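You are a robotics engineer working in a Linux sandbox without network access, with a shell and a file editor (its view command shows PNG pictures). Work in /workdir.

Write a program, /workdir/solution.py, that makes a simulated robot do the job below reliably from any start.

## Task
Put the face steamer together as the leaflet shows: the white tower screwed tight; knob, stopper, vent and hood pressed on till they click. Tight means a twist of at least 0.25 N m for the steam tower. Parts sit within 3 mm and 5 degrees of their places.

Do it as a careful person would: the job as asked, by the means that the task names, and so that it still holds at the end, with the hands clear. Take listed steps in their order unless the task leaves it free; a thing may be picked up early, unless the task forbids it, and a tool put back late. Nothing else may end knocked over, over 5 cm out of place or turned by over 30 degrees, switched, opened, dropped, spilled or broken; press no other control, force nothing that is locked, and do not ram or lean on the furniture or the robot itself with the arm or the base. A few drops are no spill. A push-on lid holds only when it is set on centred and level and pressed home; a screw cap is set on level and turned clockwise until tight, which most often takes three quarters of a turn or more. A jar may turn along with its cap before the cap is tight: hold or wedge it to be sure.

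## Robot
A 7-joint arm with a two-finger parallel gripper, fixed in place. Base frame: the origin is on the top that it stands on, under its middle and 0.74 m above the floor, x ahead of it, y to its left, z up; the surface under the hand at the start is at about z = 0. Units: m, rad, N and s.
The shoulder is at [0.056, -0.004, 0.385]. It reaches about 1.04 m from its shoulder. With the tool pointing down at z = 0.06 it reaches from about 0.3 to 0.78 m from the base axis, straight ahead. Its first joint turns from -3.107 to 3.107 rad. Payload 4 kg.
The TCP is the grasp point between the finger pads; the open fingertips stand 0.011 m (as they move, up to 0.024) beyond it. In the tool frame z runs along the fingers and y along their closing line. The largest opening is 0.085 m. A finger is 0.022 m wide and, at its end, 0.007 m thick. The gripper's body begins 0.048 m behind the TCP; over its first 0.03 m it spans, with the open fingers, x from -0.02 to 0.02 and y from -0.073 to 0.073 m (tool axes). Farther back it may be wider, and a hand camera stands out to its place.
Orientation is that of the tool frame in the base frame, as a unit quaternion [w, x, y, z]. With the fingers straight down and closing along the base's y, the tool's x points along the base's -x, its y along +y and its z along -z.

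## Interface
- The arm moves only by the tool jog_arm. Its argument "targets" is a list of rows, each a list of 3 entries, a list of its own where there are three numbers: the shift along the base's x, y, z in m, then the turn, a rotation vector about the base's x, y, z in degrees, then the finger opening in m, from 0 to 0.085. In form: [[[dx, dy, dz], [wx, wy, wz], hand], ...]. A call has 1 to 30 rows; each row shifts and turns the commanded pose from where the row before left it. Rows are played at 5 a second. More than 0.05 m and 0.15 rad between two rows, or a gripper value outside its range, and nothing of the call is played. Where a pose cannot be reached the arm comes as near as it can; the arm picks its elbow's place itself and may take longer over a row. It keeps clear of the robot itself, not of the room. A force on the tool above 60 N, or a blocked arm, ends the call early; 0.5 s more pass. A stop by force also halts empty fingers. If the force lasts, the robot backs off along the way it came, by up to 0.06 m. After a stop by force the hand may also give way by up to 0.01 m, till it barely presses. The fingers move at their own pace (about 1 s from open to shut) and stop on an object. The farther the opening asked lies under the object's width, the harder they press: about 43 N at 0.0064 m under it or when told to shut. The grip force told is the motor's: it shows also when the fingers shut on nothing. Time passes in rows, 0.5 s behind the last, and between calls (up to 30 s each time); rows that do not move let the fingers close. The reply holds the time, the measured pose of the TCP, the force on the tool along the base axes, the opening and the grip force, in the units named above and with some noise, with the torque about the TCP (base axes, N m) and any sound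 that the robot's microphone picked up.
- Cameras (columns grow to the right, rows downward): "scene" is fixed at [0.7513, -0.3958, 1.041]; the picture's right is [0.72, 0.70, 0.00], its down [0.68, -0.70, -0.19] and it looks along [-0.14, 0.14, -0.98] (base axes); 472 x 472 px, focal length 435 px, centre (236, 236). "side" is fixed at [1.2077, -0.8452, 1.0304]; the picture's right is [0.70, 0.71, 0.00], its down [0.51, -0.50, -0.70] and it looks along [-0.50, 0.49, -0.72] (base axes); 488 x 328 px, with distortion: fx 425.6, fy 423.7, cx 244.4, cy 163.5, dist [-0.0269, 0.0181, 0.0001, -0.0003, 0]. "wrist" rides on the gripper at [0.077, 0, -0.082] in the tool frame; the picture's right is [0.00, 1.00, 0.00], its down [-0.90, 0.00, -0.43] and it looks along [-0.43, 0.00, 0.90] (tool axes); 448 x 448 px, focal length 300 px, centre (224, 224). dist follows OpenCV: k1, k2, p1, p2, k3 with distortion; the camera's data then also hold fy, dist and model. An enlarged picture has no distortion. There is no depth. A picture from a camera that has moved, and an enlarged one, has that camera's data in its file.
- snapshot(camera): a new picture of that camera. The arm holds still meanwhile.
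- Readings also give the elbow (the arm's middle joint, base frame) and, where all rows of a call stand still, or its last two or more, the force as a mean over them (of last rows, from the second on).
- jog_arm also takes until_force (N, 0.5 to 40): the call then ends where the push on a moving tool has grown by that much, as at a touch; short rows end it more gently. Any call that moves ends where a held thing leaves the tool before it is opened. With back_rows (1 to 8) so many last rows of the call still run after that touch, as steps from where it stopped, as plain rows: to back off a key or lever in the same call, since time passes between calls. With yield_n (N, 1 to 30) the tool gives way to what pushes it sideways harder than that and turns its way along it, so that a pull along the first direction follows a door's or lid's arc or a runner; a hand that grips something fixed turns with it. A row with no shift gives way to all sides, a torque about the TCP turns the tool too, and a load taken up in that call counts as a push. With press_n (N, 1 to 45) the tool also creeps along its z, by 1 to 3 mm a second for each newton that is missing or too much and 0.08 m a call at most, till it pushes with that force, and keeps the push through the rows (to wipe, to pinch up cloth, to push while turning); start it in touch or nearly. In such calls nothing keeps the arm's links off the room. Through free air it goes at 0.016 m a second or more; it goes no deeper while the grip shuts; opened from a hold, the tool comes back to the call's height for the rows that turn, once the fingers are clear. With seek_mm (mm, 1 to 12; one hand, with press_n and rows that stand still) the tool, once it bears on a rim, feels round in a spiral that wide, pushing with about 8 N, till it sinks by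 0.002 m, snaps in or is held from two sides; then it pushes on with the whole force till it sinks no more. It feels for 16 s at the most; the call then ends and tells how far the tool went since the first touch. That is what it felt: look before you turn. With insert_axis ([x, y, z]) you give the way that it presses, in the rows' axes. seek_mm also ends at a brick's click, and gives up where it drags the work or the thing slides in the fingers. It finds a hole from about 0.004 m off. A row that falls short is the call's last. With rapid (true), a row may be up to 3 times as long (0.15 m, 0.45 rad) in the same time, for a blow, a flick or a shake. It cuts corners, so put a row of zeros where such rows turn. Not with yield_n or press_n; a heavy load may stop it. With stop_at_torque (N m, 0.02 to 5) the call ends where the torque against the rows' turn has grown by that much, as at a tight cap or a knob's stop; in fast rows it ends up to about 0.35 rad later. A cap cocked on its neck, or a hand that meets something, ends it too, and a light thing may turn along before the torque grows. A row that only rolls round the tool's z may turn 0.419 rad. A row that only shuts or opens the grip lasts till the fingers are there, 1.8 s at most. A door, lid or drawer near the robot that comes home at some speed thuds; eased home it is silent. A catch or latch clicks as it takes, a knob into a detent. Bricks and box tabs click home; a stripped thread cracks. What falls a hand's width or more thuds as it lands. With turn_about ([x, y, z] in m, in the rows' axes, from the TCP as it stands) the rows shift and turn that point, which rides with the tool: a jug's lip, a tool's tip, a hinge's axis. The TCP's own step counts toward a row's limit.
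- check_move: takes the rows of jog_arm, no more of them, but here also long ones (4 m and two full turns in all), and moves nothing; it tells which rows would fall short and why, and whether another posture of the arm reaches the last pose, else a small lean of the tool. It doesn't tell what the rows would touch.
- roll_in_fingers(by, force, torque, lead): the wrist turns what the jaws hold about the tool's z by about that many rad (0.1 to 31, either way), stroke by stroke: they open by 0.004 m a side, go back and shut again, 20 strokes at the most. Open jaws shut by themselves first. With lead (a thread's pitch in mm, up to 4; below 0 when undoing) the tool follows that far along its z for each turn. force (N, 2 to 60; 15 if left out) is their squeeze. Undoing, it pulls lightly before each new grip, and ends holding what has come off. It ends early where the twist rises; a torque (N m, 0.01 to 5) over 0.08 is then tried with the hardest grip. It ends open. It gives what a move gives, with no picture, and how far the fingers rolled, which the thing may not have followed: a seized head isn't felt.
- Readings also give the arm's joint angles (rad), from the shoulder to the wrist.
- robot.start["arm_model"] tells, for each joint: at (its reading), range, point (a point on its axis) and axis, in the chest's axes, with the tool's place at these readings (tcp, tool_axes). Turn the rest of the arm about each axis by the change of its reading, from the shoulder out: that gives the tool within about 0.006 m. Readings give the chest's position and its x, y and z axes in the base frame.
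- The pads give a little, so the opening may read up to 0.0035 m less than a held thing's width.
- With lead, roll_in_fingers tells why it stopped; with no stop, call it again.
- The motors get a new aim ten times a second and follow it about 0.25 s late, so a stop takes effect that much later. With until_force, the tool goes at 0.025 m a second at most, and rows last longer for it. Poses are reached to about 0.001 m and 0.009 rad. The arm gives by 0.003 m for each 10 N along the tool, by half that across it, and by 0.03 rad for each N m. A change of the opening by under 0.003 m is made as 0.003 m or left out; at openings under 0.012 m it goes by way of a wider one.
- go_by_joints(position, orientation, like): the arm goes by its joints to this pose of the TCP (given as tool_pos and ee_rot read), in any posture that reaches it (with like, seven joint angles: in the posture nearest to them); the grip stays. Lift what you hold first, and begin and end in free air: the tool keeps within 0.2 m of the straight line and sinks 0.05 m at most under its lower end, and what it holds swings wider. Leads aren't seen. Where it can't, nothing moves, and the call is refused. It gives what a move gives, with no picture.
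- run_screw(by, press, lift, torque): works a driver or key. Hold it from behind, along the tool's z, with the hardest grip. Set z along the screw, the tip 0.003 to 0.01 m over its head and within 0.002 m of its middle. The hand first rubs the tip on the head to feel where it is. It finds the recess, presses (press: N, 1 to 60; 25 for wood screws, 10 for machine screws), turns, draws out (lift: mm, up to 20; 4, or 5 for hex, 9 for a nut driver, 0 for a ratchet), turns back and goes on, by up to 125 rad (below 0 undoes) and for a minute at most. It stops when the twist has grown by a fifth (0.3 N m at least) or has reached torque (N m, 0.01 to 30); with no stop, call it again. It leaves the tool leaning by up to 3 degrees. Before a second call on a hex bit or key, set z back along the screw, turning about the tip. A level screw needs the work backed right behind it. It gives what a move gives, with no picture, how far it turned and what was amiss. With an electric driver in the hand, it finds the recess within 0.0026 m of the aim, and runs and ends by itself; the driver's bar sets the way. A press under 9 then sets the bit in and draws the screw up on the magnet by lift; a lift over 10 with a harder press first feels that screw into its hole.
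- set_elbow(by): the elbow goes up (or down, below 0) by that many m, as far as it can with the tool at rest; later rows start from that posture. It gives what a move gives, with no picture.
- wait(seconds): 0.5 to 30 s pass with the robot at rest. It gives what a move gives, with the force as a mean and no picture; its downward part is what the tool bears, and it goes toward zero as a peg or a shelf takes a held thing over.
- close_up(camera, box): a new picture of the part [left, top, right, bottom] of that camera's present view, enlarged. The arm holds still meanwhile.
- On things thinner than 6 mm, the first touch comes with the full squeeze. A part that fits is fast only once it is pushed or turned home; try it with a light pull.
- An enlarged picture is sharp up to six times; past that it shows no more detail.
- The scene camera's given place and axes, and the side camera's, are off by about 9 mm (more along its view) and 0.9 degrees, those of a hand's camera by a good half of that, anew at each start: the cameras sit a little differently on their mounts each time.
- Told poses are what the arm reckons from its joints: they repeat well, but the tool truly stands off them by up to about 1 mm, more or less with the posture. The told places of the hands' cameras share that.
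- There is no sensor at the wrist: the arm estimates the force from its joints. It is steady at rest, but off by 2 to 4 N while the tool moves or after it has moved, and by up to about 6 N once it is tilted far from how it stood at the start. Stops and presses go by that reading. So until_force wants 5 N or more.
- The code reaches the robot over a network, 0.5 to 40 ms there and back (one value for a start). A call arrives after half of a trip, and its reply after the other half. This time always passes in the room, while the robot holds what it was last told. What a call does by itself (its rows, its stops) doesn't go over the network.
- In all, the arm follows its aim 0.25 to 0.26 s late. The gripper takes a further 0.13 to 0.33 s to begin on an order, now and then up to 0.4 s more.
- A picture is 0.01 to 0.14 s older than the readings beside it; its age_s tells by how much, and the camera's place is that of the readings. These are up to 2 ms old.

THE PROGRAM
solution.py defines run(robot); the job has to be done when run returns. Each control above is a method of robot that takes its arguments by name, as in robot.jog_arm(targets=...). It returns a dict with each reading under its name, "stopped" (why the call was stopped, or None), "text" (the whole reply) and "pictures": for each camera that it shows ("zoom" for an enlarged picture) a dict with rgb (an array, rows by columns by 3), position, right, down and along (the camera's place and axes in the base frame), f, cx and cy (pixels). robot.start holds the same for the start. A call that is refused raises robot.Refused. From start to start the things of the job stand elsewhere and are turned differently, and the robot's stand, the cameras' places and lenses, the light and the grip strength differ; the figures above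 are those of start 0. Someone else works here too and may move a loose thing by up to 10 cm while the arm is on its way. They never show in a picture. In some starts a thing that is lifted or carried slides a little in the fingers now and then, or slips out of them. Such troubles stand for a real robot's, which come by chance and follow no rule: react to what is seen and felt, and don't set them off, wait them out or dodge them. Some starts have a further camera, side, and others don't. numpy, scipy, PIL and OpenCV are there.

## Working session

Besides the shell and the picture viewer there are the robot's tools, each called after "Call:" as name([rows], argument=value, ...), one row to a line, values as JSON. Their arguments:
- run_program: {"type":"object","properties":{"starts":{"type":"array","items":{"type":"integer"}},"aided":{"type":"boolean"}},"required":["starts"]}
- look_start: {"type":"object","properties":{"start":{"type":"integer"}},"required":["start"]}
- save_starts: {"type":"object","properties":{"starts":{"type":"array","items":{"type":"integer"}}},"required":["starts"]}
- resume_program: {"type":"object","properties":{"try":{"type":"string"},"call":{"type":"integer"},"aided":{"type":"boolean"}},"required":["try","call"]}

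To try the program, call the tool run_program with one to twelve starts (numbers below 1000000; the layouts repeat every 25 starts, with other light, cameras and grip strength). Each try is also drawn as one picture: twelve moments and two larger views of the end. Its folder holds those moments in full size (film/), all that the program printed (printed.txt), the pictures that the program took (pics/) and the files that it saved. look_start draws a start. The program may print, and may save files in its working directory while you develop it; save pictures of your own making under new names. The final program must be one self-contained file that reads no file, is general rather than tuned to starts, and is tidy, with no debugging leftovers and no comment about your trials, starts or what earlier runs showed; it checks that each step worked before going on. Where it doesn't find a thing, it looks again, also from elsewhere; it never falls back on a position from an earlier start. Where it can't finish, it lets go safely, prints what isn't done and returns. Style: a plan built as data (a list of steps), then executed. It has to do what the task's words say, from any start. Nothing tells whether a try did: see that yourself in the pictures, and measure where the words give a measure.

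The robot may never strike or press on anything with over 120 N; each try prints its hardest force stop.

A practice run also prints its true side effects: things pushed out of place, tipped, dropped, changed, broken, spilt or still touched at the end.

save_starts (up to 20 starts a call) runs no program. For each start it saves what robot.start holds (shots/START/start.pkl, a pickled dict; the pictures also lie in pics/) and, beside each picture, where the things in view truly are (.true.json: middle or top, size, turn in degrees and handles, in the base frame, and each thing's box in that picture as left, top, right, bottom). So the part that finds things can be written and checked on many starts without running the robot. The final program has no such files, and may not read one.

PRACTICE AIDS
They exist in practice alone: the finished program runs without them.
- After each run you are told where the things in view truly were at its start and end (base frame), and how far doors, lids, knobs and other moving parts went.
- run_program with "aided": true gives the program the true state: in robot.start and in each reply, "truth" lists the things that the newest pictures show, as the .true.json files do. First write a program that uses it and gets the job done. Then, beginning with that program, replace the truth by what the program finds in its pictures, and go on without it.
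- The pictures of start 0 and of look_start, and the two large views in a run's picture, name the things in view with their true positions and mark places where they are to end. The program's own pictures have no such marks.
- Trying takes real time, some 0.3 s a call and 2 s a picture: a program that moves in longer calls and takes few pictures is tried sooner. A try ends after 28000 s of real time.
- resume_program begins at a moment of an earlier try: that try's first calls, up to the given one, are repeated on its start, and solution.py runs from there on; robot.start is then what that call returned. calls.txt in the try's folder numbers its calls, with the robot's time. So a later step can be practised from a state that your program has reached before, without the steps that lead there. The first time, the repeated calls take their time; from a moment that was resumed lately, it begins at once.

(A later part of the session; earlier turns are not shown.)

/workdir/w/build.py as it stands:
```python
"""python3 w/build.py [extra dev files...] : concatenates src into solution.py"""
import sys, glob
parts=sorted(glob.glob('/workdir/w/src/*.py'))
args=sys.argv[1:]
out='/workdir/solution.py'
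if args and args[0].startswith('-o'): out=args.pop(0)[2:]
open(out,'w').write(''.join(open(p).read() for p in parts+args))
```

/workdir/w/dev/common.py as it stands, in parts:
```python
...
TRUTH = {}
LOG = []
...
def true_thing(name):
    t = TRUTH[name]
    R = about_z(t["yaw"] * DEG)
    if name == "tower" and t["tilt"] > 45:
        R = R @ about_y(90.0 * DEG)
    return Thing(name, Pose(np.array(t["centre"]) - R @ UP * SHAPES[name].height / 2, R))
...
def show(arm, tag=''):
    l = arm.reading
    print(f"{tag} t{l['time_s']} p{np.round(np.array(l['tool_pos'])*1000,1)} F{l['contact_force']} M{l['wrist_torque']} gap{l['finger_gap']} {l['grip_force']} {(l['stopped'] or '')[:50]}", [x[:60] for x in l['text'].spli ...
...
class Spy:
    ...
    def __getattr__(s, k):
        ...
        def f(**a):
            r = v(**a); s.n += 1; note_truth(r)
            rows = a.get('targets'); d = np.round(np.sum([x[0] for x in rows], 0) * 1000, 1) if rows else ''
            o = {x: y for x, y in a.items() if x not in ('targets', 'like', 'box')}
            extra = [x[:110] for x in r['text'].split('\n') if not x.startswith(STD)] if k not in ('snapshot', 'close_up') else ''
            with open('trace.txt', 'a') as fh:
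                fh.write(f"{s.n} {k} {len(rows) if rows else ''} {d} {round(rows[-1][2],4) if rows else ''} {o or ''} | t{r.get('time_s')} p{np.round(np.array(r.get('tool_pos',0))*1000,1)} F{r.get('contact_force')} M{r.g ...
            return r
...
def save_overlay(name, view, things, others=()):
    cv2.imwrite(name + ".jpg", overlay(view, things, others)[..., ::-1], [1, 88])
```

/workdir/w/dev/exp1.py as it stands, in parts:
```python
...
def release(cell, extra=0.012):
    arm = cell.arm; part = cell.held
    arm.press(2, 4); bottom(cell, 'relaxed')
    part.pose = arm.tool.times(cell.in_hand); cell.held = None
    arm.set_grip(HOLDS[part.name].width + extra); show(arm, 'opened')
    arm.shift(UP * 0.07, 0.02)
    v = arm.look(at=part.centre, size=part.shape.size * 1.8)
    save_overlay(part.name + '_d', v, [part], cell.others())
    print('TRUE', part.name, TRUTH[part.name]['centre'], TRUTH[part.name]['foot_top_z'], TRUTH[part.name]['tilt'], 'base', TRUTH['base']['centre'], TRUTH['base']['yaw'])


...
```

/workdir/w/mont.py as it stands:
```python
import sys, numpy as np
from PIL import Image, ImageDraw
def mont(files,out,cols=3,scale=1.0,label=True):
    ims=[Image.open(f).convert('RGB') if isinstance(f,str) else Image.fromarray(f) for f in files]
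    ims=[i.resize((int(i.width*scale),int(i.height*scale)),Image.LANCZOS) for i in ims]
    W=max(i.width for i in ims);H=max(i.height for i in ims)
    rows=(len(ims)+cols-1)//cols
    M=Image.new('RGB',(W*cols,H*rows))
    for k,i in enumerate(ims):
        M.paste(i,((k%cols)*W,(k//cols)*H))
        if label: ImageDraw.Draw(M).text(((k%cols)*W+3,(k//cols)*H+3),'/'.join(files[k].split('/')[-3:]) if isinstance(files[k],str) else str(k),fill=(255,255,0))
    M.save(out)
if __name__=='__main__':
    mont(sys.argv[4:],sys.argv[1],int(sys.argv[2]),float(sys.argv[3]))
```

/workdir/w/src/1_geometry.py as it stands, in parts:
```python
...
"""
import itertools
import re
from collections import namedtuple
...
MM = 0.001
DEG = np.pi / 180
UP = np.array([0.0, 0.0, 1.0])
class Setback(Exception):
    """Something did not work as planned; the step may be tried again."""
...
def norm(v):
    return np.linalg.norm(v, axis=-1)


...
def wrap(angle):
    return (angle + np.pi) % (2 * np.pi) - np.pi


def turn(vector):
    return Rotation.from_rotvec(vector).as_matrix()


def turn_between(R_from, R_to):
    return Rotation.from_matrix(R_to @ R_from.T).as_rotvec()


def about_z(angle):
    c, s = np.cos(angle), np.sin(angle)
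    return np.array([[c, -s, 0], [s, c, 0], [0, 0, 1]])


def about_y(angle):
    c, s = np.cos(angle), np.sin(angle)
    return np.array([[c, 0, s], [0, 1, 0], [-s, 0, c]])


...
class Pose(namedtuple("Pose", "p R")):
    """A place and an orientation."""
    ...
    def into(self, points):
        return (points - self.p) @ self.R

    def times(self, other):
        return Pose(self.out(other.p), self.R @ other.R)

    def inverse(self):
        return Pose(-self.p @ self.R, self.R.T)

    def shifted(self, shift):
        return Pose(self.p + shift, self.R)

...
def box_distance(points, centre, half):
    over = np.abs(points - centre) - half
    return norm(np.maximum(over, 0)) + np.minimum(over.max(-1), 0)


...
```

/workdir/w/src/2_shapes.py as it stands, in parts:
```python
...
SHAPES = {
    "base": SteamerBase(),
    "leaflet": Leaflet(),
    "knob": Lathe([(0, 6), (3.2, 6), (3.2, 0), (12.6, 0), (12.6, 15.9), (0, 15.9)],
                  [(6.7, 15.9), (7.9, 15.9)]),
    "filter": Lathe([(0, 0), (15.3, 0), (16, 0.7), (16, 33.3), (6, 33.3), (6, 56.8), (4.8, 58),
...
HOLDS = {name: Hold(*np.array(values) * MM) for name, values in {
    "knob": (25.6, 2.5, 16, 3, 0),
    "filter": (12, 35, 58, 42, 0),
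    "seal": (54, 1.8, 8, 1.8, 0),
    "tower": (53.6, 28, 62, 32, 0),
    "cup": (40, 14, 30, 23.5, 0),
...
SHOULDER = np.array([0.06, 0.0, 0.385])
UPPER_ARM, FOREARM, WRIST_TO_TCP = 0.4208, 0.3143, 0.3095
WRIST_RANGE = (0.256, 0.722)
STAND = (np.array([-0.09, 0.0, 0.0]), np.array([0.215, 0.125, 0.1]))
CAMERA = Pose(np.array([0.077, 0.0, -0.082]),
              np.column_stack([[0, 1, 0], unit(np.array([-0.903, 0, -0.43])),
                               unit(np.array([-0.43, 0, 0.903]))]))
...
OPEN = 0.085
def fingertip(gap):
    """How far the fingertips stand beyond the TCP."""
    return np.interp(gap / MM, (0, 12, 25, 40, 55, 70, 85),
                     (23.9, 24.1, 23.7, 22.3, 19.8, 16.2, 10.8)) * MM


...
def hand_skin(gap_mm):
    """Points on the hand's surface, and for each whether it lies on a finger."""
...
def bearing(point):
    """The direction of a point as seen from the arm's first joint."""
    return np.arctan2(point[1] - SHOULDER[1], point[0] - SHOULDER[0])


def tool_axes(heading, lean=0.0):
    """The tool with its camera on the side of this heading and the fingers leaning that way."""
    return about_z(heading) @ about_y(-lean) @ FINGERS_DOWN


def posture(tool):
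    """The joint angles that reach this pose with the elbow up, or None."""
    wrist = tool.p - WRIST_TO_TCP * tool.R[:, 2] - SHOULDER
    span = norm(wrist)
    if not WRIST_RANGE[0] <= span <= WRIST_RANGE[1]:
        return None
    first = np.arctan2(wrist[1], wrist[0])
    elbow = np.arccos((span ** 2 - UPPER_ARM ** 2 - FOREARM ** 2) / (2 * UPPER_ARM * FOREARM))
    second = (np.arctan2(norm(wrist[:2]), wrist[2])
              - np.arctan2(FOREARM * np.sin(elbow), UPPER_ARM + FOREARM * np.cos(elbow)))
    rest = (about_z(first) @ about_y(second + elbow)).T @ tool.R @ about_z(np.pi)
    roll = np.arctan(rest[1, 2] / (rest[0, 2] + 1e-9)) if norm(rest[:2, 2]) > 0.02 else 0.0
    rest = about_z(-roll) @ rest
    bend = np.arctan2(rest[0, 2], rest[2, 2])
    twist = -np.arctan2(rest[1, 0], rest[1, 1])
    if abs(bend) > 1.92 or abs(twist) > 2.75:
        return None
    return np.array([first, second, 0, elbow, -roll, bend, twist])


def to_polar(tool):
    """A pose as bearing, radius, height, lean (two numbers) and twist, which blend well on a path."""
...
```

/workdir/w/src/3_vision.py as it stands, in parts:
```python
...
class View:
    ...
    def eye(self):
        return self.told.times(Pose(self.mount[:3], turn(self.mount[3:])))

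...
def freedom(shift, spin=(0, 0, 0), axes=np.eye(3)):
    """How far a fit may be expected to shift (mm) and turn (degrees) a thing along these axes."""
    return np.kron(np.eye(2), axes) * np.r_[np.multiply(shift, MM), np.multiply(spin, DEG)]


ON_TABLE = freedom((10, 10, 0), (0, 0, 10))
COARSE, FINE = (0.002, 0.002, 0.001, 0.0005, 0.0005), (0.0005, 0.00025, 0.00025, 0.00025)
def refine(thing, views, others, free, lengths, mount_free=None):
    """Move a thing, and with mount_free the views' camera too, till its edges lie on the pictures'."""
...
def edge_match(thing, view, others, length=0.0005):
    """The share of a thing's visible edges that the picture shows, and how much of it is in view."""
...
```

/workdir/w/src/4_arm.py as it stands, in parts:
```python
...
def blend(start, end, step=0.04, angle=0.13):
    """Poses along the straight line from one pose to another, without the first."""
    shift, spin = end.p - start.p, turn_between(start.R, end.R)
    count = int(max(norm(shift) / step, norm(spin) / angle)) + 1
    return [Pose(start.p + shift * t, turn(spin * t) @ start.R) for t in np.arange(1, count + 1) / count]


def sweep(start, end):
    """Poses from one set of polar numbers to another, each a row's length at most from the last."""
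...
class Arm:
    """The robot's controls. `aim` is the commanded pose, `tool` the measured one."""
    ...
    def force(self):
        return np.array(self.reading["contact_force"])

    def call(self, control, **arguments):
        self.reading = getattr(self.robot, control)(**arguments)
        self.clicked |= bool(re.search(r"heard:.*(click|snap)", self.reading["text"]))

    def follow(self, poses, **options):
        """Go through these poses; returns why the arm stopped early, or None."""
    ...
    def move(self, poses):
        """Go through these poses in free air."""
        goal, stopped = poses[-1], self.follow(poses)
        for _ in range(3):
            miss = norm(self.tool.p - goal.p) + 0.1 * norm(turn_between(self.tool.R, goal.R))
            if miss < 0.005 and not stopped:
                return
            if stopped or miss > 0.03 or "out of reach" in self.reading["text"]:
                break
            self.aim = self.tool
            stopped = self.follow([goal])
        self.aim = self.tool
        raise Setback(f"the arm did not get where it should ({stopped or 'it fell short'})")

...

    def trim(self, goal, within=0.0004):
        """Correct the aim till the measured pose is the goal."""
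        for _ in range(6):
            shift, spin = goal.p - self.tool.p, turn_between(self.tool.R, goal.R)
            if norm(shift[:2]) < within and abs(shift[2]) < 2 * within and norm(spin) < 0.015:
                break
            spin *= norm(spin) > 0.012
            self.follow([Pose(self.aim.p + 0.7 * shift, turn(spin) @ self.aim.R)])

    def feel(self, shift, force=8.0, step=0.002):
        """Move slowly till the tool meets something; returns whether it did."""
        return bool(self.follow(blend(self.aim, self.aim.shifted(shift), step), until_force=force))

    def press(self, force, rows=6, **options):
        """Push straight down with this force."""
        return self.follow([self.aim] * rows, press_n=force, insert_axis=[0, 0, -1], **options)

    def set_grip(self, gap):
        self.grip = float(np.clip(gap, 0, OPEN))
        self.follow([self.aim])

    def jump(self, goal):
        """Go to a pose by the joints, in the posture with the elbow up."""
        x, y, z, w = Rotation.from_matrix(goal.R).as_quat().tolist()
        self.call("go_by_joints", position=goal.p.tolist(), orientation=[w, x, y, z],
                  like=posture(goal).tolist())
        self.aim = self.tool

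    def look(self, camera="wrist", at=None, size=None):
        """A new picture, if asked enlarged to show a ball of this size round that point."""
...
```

View /workdir/w/a.png

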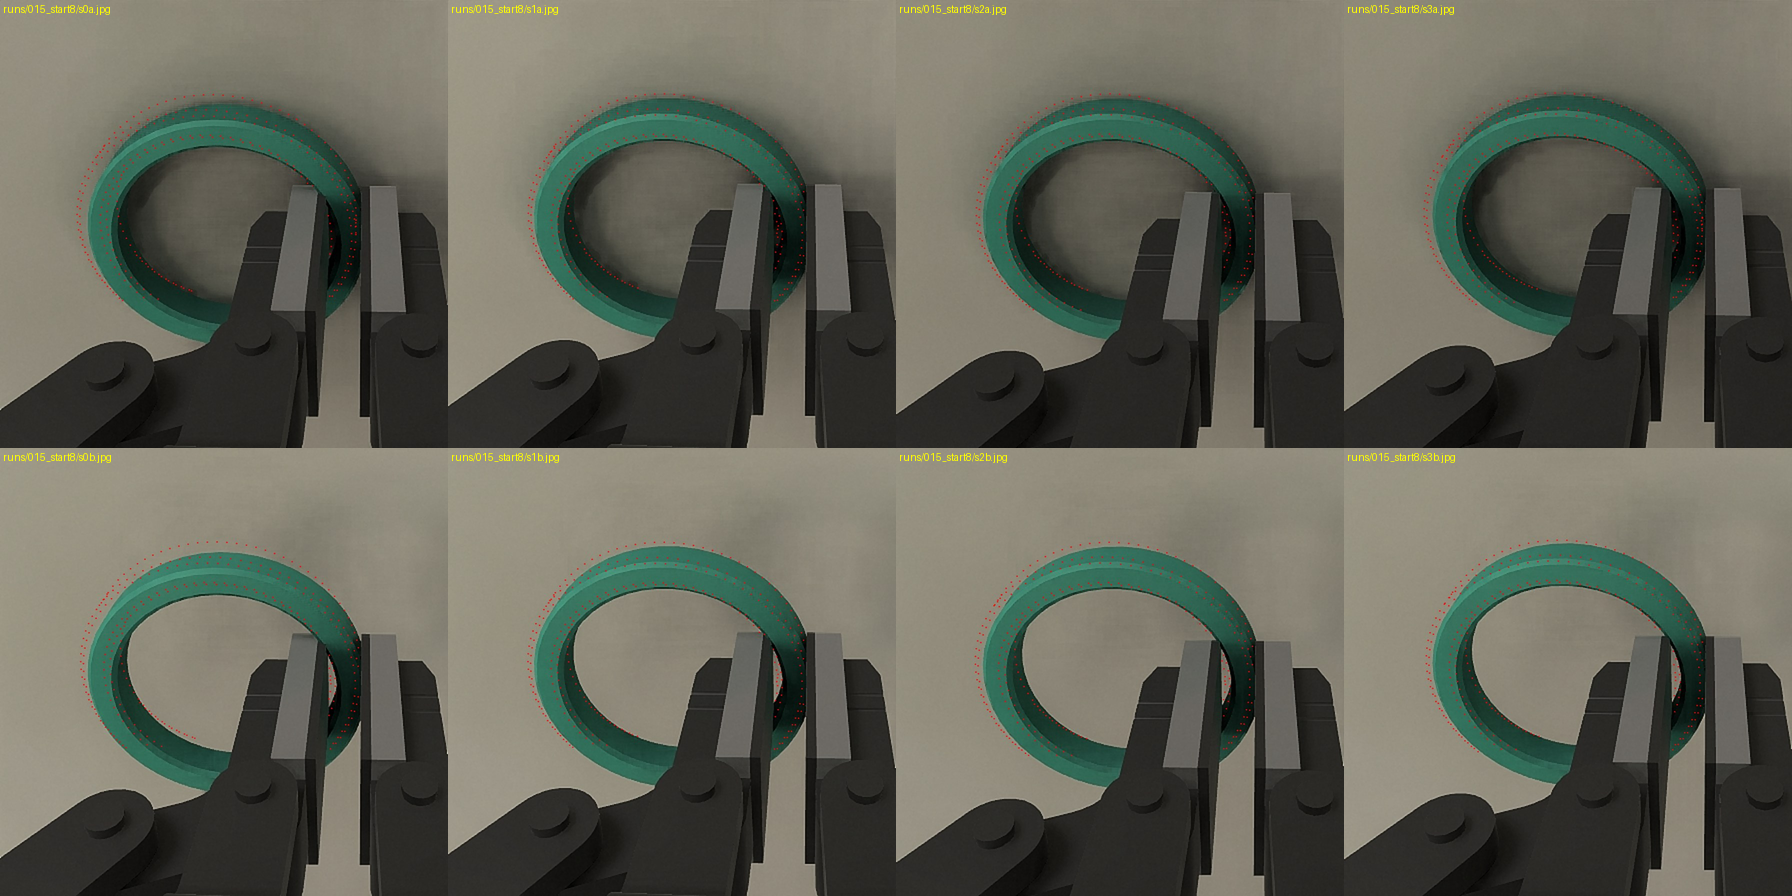

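```bash
cd /workdir; python3 - <<'E'
s=open('w/src/4_arm.py').read()
s=s.replace('''            if stopped or miss > 0.03 or "out of reach" in self.reading["text"]:''','''            if stopped or miss > 0.03 or norm(self.force) > 10 or "out of reach" in self.reading["text"]:''')
s=s.replace('''    def trim(self, goal, within=0.0004):
        """Correct the aim till the measured pose is the goal."""
        for _ in range(6):
            shift, spin = goal.p - self.tool.p, turn_between(self.tool.R, goal.R)
            if norm(shift[:2]) < within and abs(shift[2]) < 2 * within and norm(spin) < 0.015:
                break
            spin *= norm(spin) > 0.012
            self.follow([Pose(self.aim.p + 0.7 * shift, turn(spin) @ self.aim.R)])
''','''    def trim(self, goal, within=0.0007):
        """Correct the aim till the measured pose is the goal."""
        for _ in range(5):
            shift, spin = goal.p - self.tool.p, turn_between(self.tool.R, goal.R)
            if norm(shift * [1, 1, 0.7]) < within and norm(spin) < 0.015 or norm(self.force) > 10:
                break
            spin *= norm(spin) > 0.012
            self.follow([Pose(self.aim.p + 0.7 * shift, turn(spin) @ self.aim.R)])
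''')
open('w/src/4_arm.py','w').write(s)
s=open('w/src/2_shapes.py').read()
s=s.replace('"seal": (54, 1.8, 8, 1.8, 0),','"seal": (7.9, 2, 8, 3.5, 22.8),')
s=s.replace("WRIST_RANGE = (0.256, 0.722)\n","WRIST_RANGE = (0.256, 0.722)\nHEADROOM = 0.575  # the wrist stays this low, because lamps hang over the table\n")
s=s.replace("    if not WRIST_RANGE[0] <= span <= WRIST_RANGE[1]:","    if not WRIST_RANGE[0] <= span <= WRIST_RANGE[1] or wrist[2] + SHOULDER[2] > HEADROOM:")
open('w/src/2_shapes.py','w').write(s)
E
cat > w/src/5_cell.py <<'E'


# ------------------------------------------------------------------------------------- planning

Grasp = namedtuple("Grasp", "tool cost")
Reach = namedtuple("Reach", "tool grasp gap rise")
FITTING_LEANS = (0, -5, 5, -10, 10, -18, 18)
ANY_LEANS = FITTING_LEANS + tuple(s * a for a in (30, 45, 60, 72, 90, 110, 135, 160) for s in (1, -1))


def grasps(name, leans, fitting=False):
    """Ways to hold a part, as tool poses in its frame. Each may be turned round its axis."""
    hold = HOLDS[name]
    low = hold.fitting if fitting else hold.low
    for lean, depth, side in itertools.product(np.multiply(leans, DEG), (0.01, 0.004),
                                               (1, -1) if hold.offset else (1,)):
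        inset = 0.011 * abs(np.sin(lean)) + depth * abs(np.cos(lean))
        height = low + inset if np.cos(lean) > -0.01 else hold.high - inset
        if hold.low - 0.003 <= height <= hold.high + 0.003:
            R = tool_axes(0, lean)
            pad = np.array([0, side * hold.offset, height])
            yield Grasp(Pose(pad - R[:, 2] * (fingertip(hold.width) - depth), R), 0.3 * (depth < 0.01))


def spun(pose, angle):
    """A round part's pose, turned about its own axis."""
    return Pose(pose.p, pose.R @ about_z(angle))


def spins(pose):
    """The turns about a part's axis at which the jaws close level."""
    if abs(pose.R[2, 2]) > 0.95:
        return np.arange(0, 360, 15) * DEG
    return np.arctan2(pose.R[2, 1], pose.R[2, 0]) + np.array([0, np.pi])


def strain(tool):
    """How awkward a pose is for the arm; infinite where it is out of reach."""
    joints = posture(tool)
    if joints is None:
        return np.inf
    lean = np.arccos(-tool.R[2, 2].clip(-1, 1))
    sideways = abs(tool.R[:, 2] @ about_z(bearing(tool.p))[:, 1])
    return lean + 2 * sideways + 0.12 * joints[6] ** 2 + max(0, 0.55 - joints[3]) + max(0, joints[3] - 2.35)


def viewpoint(target, heading, lean, distance):
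    """The tool pose whose camera looks at a point from this far."""
    R = tool_axes(heading, lean)
    return Pose(target - R @ (CAMERA.R[:, 2] * distance + CAMERA.p), R)


class Cell:
    """What is known to stand where, and moves that keep clear of it."""

    def __init__(self, arm):
        self.arm, self.things = arm, {}
        self.held = self.in_hand = None

    def others(self, *names):
        return [thing for name, thing in self.things.items() if name not in names]

    def distance(self, points, ignore=(), table=True):
        """How far each point is from the table, the robot's foot and the things, up to 4 cm."""
        column = np.maximum(norm((points - SHOULDER)[:, :2]) - 0.06, points[:, 2] - 0.46)
        distance = np.minimum(np.minimum(column, box_distance(points, *STAND)), 0.04)
        for thing in self.others(*ignore):
            near = (norm(points - thing.centre) < thing.shape.size + 0.04) | (thing.name == "leaflet")
            if near.any():
                distance[near] = np.minimum(distance[near], thing.distance(points[near]))
        return np.minimum(distance, points[:, 2]) if table else distance

    def room(self, tool, gap, ignore=()):
        """The room to spare round the hand and the forearm at a pose; below 0 it won't do."""
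        joints = posture(tool)
        if joints is None:
            return -1.0
        points, on_finger = hand_skin(round(gap / MM))
        hand = self.distance(tool.out(points), ignore) - np.where(on_finger, 0.001, 0.006)
        elbow = SHOULDER + about_z(joints[0]) @ about_y(joints[1]) @ UP * UPPER_ARM
        forearm = np.linspace(tool.p - WRIST_TO_TCP * tool.R[:, 2], elbow, 8)
        shell = (forearm[:, None] + 0.05 * np.vstack([np.eye(3), -np.eye(3)])).reshape(-1, 3)
        return min(hand.min(), self.distance(shell).min() - 0.01)

    def reaches(self, name, pose, holds, ignore=()):
        """Ways to bring the open hand down on a part at this pose, with their costs, best first."""
        shape, width = SHAPES[name], HOLDS[name].width
        top = pose.out(shape.skin)[:, 2].max()
        poses = [(spun(pose, angle).times(grasp.tool), grasp) for grasp in holds for angle in spins(pose)]
        waiting = [(strain(tool) + grasp.cost, index) for index, (tool, grasp) in enumerate(poses)]
        waiting, ready = sorted(entry for entry in waiting if np.isfinite(entry[0])), []
        for cost, index in waiting + [(np.inf, None)]:
            while ready and ready[0][0] <= cost:
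                yield heapq.heappop(ready)[::2]
            if index is None:
                return
            tool, grasp = poses[index]
            rise = max(0.035, top + 0.015 - tool.out(hand_skin(round(width / MM))[0])[:, 2].min())
            for extra, penalty in ((0.018, 0), (0.01, 0.4)):
                gap = min(OPEN, width + extra)
                room = self.room(tool, width, ignore + (name,))
                for lift in np.linspace(0, rise, 4):
                    if room >= 0:
                        room = min(room, self.room(tool.shifted(UP * lift), gap, ignore))
                if room >= 0:
                    total = cost + penalty + 200 * max(0, 0.005 - room)
                    heapq.heappush(ready, (total, 2 * index + (penalty > 0), Reach(tool, grasp, gap, rise)))

    def best_reach(self, name, pose, holds, ignore=()):
        return next(self.reaches(name, pose, holds, ignore), (np.inf, None))

    def room_in_transit(self, tool):
        ignore = [self.held.name] if self.held else []
        room = self.room(tool, max(self.arm.gap, self.arm.grip), ignore)
        if self.held:
            skin = tool.times(self.in_hand).out(self.held.shape.skin[::3])
            room = min(room, self.distance(skin, ignore).min())
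        return room

    def route(self, goal):
        """Poses that lead up, round and down to the goal, clear of everything; or None."""
        start, end = to_polar(self.arm.aim), to_polar(goal)
        ends = min(self.room_in_transit(self.arm.aim), self.room_in_transit(goal))
        heights = np.arange(max(start[2], end[2]), 0.42, 0.025)
        routes = [([start, end], np.clip(ends - 0.002, 0.012, 0.025))]
        for wanted, radius, height in itertools.product((0.025, 0.01), (None, 0.4, 0.3, 0.55), heights):
            first, last = (np.r_[polar[:2], height, polar[3:]] for polar in (start, end))
            detour = [np.r_[polar[0], radius, polar[2:]] for polar in (first, last) if radius]
            routes.append(([start, first] + detour + [last, end], wanted))
        for corners, wanted in routes:
            legs = [sweep(a, b) for a, b in zip(corners, corners[1:])]
            across, upright = (legs, []) if len(legs) == 1 else (legs[1:-1], [legs[0], legs[-1]])
            if all(self.room_in_transit(pose) >= need for group, need in ((across, wanted), (upright, min(0, ends)))
                   for leg in group for pose in leg):
                return [pose for leg in legs for pose in leg]
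        return None

    def travel(self, goal):
        poses = self.route(goal)
        if poses is None:
            raise Setback("there is no clear way for the arm")
        for first in range(0, len(poses), 12):
            self.arm.move(poses[first:first + 12])
            self.arm.raise_elbow()
        self.note_held()

    def note_held(self):
        if self.held:
            self.held.pose = self.arm.tool.times(self.in_hand)
E
python3 - <<'E'
s=open('/workdir/w/src/4_arm.py').read()
s=s.replace('''    def jump(self, goal):''','''    def raise_elbow(self):
        """Bring the elbow back up if it has drifted to one side, where a wall may be."""
        wrist = self.tool.p - WRIST_TO_TCP * self.tool.R[:, 2]
        if abs((self.reading["elbow"] - SHOULDER) @ about_z(bearing(wrist))[:, 1]) > 0.1:
            self.call("set_elbow", by=0.1)

    def jump(self, goal):''')
open('/workdir/w/src/4_arm.py','w').write(s)
s=open('/workdir/w/src/1_geometry.py').read()
s=s.replace("import itertools\n","import heapq\nimport itertools\n")
open('/workdir/w/src/1_geometry.py','w').write(s)
E
cat > w/dev/exp6.py <<'E'

def begin(robot):
    robot = Spy(robot); arm = Arm(robot); cell = Cell(arm)
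    for n in SHAPES:
        if n in TRUTH: cell.things[n] = true_thing(n)
    return arm, cell

def home(cell):
    arm = cell.arm; base = cell.things['base']
    arm.shift(UP * (0.26 - arm.tool.p[2]))
    arm.move(blend(arm.aim, Pose(np.r_[base.pose.p[:2], 0.24], arm.aim.R)))
    a = to_polar(arm.aim); q7 = arm.reading['joint angles'][6]; a[5] = q7 + wrap(a[5] - q7)
    arm.move(sweep(a, np.r_[a[:5], np.clip(a[5], -2.2, 2.2)]))

def moved(cell):
    out = []
    for n, t in list(cell.things.items()):
        if t is not cell.held and n in TRUTH and norm((t.centre - TRUTH[n]['centre'])[:2]) > 0.012:
            print('MOVED', n); t.pose = true_thing(n).pose; out.append(n)
    return out

def pick(cell, name, holds, squeeze=0.008):
    arm = cell.arm; part = cell.things[name]; hold = HOLDS[name]
    while True:
        cost, reach = cell.best_reach(name, part.pose, holds)
        arm.grip = reach.gap; tool = reach.tool
        cell.travel(tool.shifted(UP * reach.rise))
        v = arm.look(at=part.centre, size=part.shape.size * 1.5); p0 = part.pose
        if name in moved(cell): continue
        refine(part, [v], cell.others(), ON_TABLE if part.tilt > 1 else freedom((10, 10, 0)), COARSE + FINE)
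        print(name, 'seen', np.round((part.pose.p - p0.p) * 1000, 1), np.round(edge_match(part, v, cell.others()), 2))
        save_overlay(name + '_a', v, [part], cell.others())
        tool = part.pose.times(p0.inverse()).times(tool)
        arm.move(blend(arm.aim, tool, 0.02)); arm.trim(tool, 0.001)
        arm.look(at=part.centre, size=part.shape.size * 1.5)
        if name in moved(cell): arm.shift(UP * reach.rise); continue
        break
    arm.set_grip(hold.width - squeeze); arm.follow([arm.aim] * 2); show(arm, name + ' closed')
    v = arm.look(at=part.centre, size=part.shape.size * 1.5); p0 = part.pose.p
    refine(part, [v], cell.others(), freedom((10, 10, 0)), COARSE[1:] + FINE)
    print(name, 'gripped', np.round((part.pose.p - p0) * 1000, 1), np.round(edge_match(part, v, cell.others()), 2), 'in hand', np.round(arm.tool.into(part.pose.p) * 1000, 1))
    save_overlay(name + '_b', v, [part], cell.others())
    cell.held, cell.in_hand = part, arm.tool.inverse().times(part.pose)
    arm.shift(UP * 0.04, 0.02); cell.note_held()

def over(cell, host, where, meet):
    arm = cell.arm; part = cell.held; host = cell.things[host]
    g = Grasp(cell.in_hand.inverse(), 0)
    while True:
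        seat = host.pose.out(where)
        _, reach = cell.best_reach(part.name, Pose(np.r_[seat[:2], meet + 0.012], np.eye(3)), [g], (part.name,))
        cell.travel(reach.tool.shifted(UP * 0.01))
        v = arm.look(at=seat, size=0.09); p0 = host.pose.out(where)
        if host.name in moved(cell): continue
        refine(host, [v], cell.others(), ON_TABLE if host.name == 'base' else freedom((5, 5, 0)), COARSE[1:] + FINE)
        save_overlay(part.name + '_c', v, [part, host], cell.others())
        print('host', np.round((host.pose.out(where) - p0) * 1000, 1), np.round(edge_match(host, v, cell.others()), 2), 'part', np.round(edge_match(part, arm.look(at=part.centre, size=part.shape.size * 1.5), cell.others()), 2), TRUTH[part.name]['centre'], TRUTH[part.name]['tilt'], np.round(part.centre, 4))
        break
    tool = reach.tool.shifted(host.pose.out(where) - p0 - UP * 0.008)
    arm.move(blend(arm.aim, tool, 0.02)); arm.trim(tool); bottom(cell, 'over')

def bottom(cell, tag):
    cell.note_held()
    show(cell.arm, f'{tag} part={np.round(cell.held.pose.p*1000,1)}')

def release(cell, extra=0.012, rise=0.06):
    arm = cell.arm; part = cell.held
    if arm.force[2] > 4: arm.press(2, 4); bottom(cell, 'relaxed')
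    cell.note_held(); cell.held = None
    arm.set_grip(HOLDS[part.name].width + extra); show(arm, 'opened')
    arm.shift(UP * min(rise, 0.26 - arm.aim.p[2]), 0.02)
    report(cell, part)

def report(cell, part):
    v = cell.arm.look(at=part.centre, size=part.shape.size * 1.8)
    T = TRUTH[part.name]
    if T['tilt'] < 20: part.pose = Pose(np.r_[part.pose.p[:2], T['foot_top_z'][0]], np.eye(3))
    save_overlay(part.name + '_d', v, [part], cell.others())
    print('TRUE', part.name, T['centre'], T['foot_top_z'], T['tilt'], T['yaw'], 'base', TRUTH['base']['centre'], TRUTH['base']['yaw'])

def push_top(cell, part, forces=(15, 25, 35, 44), gap=0.0, height=None):
    arm = cell.arm; arm.clicked = False
    top = part.pose.out(UP * (height or part.shape.height))
    arm.set_grip(gap)
    goal = Pose(top + UP * (fingertip(gap) + 0.005), tool_axes(np.arctan2(arm.aim.R[1, 0], arm.aim.R[0, 0])))
    arm.move(blend(arm.aim, Pose(np.r_[goal.p[:2], arm.aim.p[2]], goal.R), 0.02))
    arm.move(blend(arm.aim, goal, 0.02)); arm.feel(-UP * 0.025, 6); show(arm, 'top')
    for f in forces:
        arm.press(f, 6, yield_n=3); show(arm, f'push{f}')
        if arm.clicked: break
    arm.press(2, 4); arm.shift(UP * 0.04)
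    report(cell, part)

def fit(cell, name, host, where, meet, deep, squeeze=0.008):
    cell.arm.clicked = False
    pick(cell, name, list(grasps(name, FITTING_LEANS, True)), squeeze)
    over(cell, host, where, meet)
    cell.arm.feel(-UP * deep, 6); bottom(cell, 'felt')
E
cat > w/dev/exp7.py <<'E'

def run(robot):
    arm, cell = begin(robot); B = SteamerBase
    try:
        home(cell); arm.mounts['wrist'][:] = np.array([3.3, -0.5, -9., 1.3, -7.3, -7.2]) * MM
        fit(cell, 'knob', 'base', B.SHAFT, 0.063, 0.016)
        if cell.held.pose.p[2] > 0.058: arm.press(9, 3, seek_mm=4); bottom(cell, 'seek')
        release(cell, rise=0.03); push_top(cell, cell.things['knob'])
        fit(cell, 'filter', 'base', B.NECK, 0.072, 0.05); release(cell, 0.006)
        fit(cell, 'seal', 'base', B.NECK, 0.080, 0.018); release(cell, 0.006)
    finally:
        pickle.dump(LOG, open('log.pkl', 'wb'))
E
python3 w/build.py w/dev/common.py w/dev/exp6.py w/dev/exp7.py; python3 -c "import solution"
```

```text
(no output)
```

Call:
run_program(starts=[8], aided=true)

```text
start 8: the program crashed; ended at 78 s after 58 calls; force stops 0; side effects: steamer seal is still touched; picture: runs/016_start8/film.png
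truly, at the start (base frame, m): steamer base middle [0.532, 0.111, 0.036], turned -135.0 degrees; scale filter middle [0.756, 0.123, 0.029], turned 51.0 degrees; teal boiler seal middle [0.594, 0.431, 0.004], turned 135.0 degrees; aroma cup middle [0.589, 0.309, 0.015], turned 42.0 degrees; lemon scent wick middle [0.675, 0.121, 0.018], turned -15.0 degrees; blue water tank middle [0.345, -0.03, 0.046], turned -35.0 degrees; timer knob middle [0.297, 0.067, 0.008], turned 9.0 degrees; steam tower middle [0.667, 0.229, 0.027], turned -103.0 degrees; purple steam vent middle [0.582, -0.001, 0.018], turned -63.0 degrees; steam hood middle [0.401, 0.267, 0.033], turned 41.0 degrees; tank stopper middle [0.322, -0.176, 0.01], turned 154.0 degrees; steamer leaflet middle [0.576, -0.251, 0.133], turned -131.0 degrees
truly, at the end (base frame, m): steamer base middle [0.531, 0.11, 0.036], turned -134.0 degrees; scale filter middle [0.566, 0.134, 0.097], turned 59.0 degrees; teal boiler seal middle [0.592, 0.43, 0.044], turned 132.0 degrees; aroma cup middle [0.589, 0.309, 0.015], turned 42.0 degrees; lemon scent wick middle [0.675, 0.121, 0.018], turned -15.0 degrees; blue water tank middle [0.345, -0.03, 0.046], turned -35.0 degrees; timer knob middle [0.499, 0.13, 0.062], turned 15.0 degrees; steam tower middle [0.667, 0.229, 0.027], turned -103.0 degrees; purple steam vent middle [0.582, -0.001, 0.018], turned -63.0 degrees; steam hood middle [0.401, 0.267, 0.033], turned 41.0 degrees; tank stopper middle [0.322, -0.176, 0.01], turned 154.0 degrees; fineness ring middle [0.843, 0.521, 0.006], turned -135.0 degrees; flanged bush middle [0.879, 0.599, 0.009], turned -135.0 degrees; mill crank middle [0.941, 0.499, 0.012], turned -135.0 degrees; red spindle cap middle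 [0.967, 0.419, 0.008], turned -135.0 degrees; thumb nut middle [0.928, 0.656, 0.007], turned -135.0 degrees
 82.3] F[3.7, -3.0, 8.0] M[-0.04, 0.29, 0.0] gap0.026 55.1  ['the tool went since the first touch: [-0.0023, -0.0011, 0.0]']
relaxed part=[498.1 130.1  55.2] t41.1 p[498.6 130.5  82.4] F[5.5, -2.4, 1.6] M[-0.02, 0.25, 0.0] gap0.026 54.6  
opened t42.7 p[498.6 130.1  82.4] F[1.6, 0.1, -1.4] M[-0.01, 0.35, -0.03] gap0.0376 0.1  
TRUE knob [0.499, 0.13, 0.063] [0.055, 0.071] 0 15.0 base [0.531, 0.11, 0.036] -134.0
top t48.9 p[499.3 130.2  95. ] F[1.9, 0.3, 0.7] M[0.01, 0.32, 0.14] gap0.0 45.5 stopped in row 5: the force on the tool changed by 
push15 t50.6 p[499.7 130.4  94.6] F[-0.6, 0.1, 14.3] M[0.02, 0.39, 0.09] gap0.0 46.8  
push25 t52.3 p[499.3 130.5  93.6] F[-0.4, -0.8, 23.7] M[-0.08, 0.51, 0.06] gap0.0 46.7  ['heard: snap']
TRUE knob [0.499, 0.13, 0.062] [0.054, 0.07] 0 15.0 base [0.531, 0.11, 0.036] -134.0
MOVED knob
filter seen [-0.1  0.3  0. ] [0.79 0.56]
filter closed t61.0 p[755.5 122.9  66.6] F[0.2, -0.9, -1.5] M[0.11, 0.01, 0.02] gap0.0117 36.7  
filter gripped [ 0.1 -0.7  0. ] [0.79 0.39] in hand [ 0.9  0.4 66.6]
MOVED knob
host [-1.9 -0.1  0. ] [0.83 0.47] part [0.74 0.39] [0.567, 0.134, 0.122] 1 [0.5662 0.1338 0.1223]
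over part=[564.9 133.8  75.9] t66.2 p[565.  134.2 142.5] F[1.6, 0.7, -0.9] M[-0.04, 0.2, -0.02] gap0.0117 37.3  
felt part=[565.1 134.   68.2] t68.1 p[565.2 134.4 134.8] F[1.3, 0.7, -0.5] M[-0.09, 0.12, 0.09] gap0.0117 36.5 stopped in row 7: the force on the tool changed by 
opened t69.2 p[564.4 134.6 135.1] F[0.9, 0.5, 0.1] M[-0.06, 0.11, 0.05] gap0.0185 0.1  
TRUE filter [0.566, 0.134, 0.097] [0.068, 0.127] 0 59.0 base [0.531, 0.11, 0.036] -134.0
seal seen [-0.8 -0.1  0. ] [0.78 1.22]
seal closed t77.1 p[576.3 447.   27.7] F[1.0, -0.7, -0.4] M[0.05, 0.2, 0.09] gap0.0084 56.5  
seal gripped [-1.  -1.1  0. ] [0.8  0.97] in hand [-0.9 23.5 27.6]
Traceback (most recent call last):
  File "solution.py", line 1005, in run
    fit(cell, 'seal', 'base', B.NECK, 0.080, 0.018); release(cell, 0.006)
    ~~~^^^^^^^^^^^^^^^^^^^^^^^^^^^^^^^^^^^^^^^^^^^^
  File "solution.py", line 994, in fit
    over(cell, host, where, meet)
    ~~~~^^^^^^^^^^^^^^^^^^^^^^^^^
  File "solution.py", line 949, in over
    cell.travel(reach.tool.shifted(UP * 0.01))
                ^^^^^^^^^^
AttributeError: 'NoneType' object has no attribute 'tool'
```

```bash
cd /workdir; R=runs/016_start8; head -9 $R/printed.txt | cut -c1-250; python3 w/mont.py w/a.png 4 0.5 $R/knob_[bcd].jpg $R/filter_[cd].jpg $R/seal_b.jpg; python3 - <<'E'
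from PIL import Image
import glob
print(sorted(glob.glob('/workdir/runs/004_start8/pics/*'))[:3], glob.glob('/workdir/pics/*')[:20])
E
```

```text
knob seen [-0.  -0.5  0. ] [0.81 0.81]
knob closed t16.1 p[297.9  66.   27.2] F[2.0, -1.0, -0.6] M[0.15, 0.2, -0.01] gap0.026 55.8  
knob gripped [ 0.2 -0.7  0. ] [0.61 0.63] in hand [ 1.7  0.  27.1]
host [-0.2 -0.6 -0. ] [0.69 0.62] part [0.5 0.7] [0.501, 0.132, 0.093] 0 [0.5001 0.1322 0.0925]
over part=[500.1 130.7  67.1] t20.7 p[500.8 131.   94.2] F[0.1, -0.2, -0.3] M[-0.02, -0.04, 0.13] gap0.026 55.0  
felt part=[500.4 131.6  60.8] t22.5 p[501.1 131.9  87.9] F[0.1, 0.2, -1.2] M[0.0, 0.01, -0.02] gap0.026 55.0 stopped in row 6: the force on the tool changed by 
seek part=[498.1 130.1  55.1] t39.8 p[498.6 130.5  82.3] F[3.7, -3.0, 8.0] M[-0.04, 0.29, 0.0] gap0.026 55.1  ['the tool went since the first touch: [-0.0023, -0.0011, 0.0]']
relaxed part=[498.1 130.1  55.2] t41.1 p[498.6 130.5  82.4] F[5.5, -2.4, 1.6] M[-0.02, 0.25, 0.0] gap0.026 54.6  
opened t42.7 p[498.6 130.1  82.4] F[1.6, 0.1, -1.4] M[-0.01, 0.35, -0.03] gap0.0376 0.1  
['/workdir/runs/004_start8/pics/000_scene.json', '/workdir/runs/004_start8/pics/000_scene.png', '/workdir/runs/004_start8/pics/000_side.json'] []
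```

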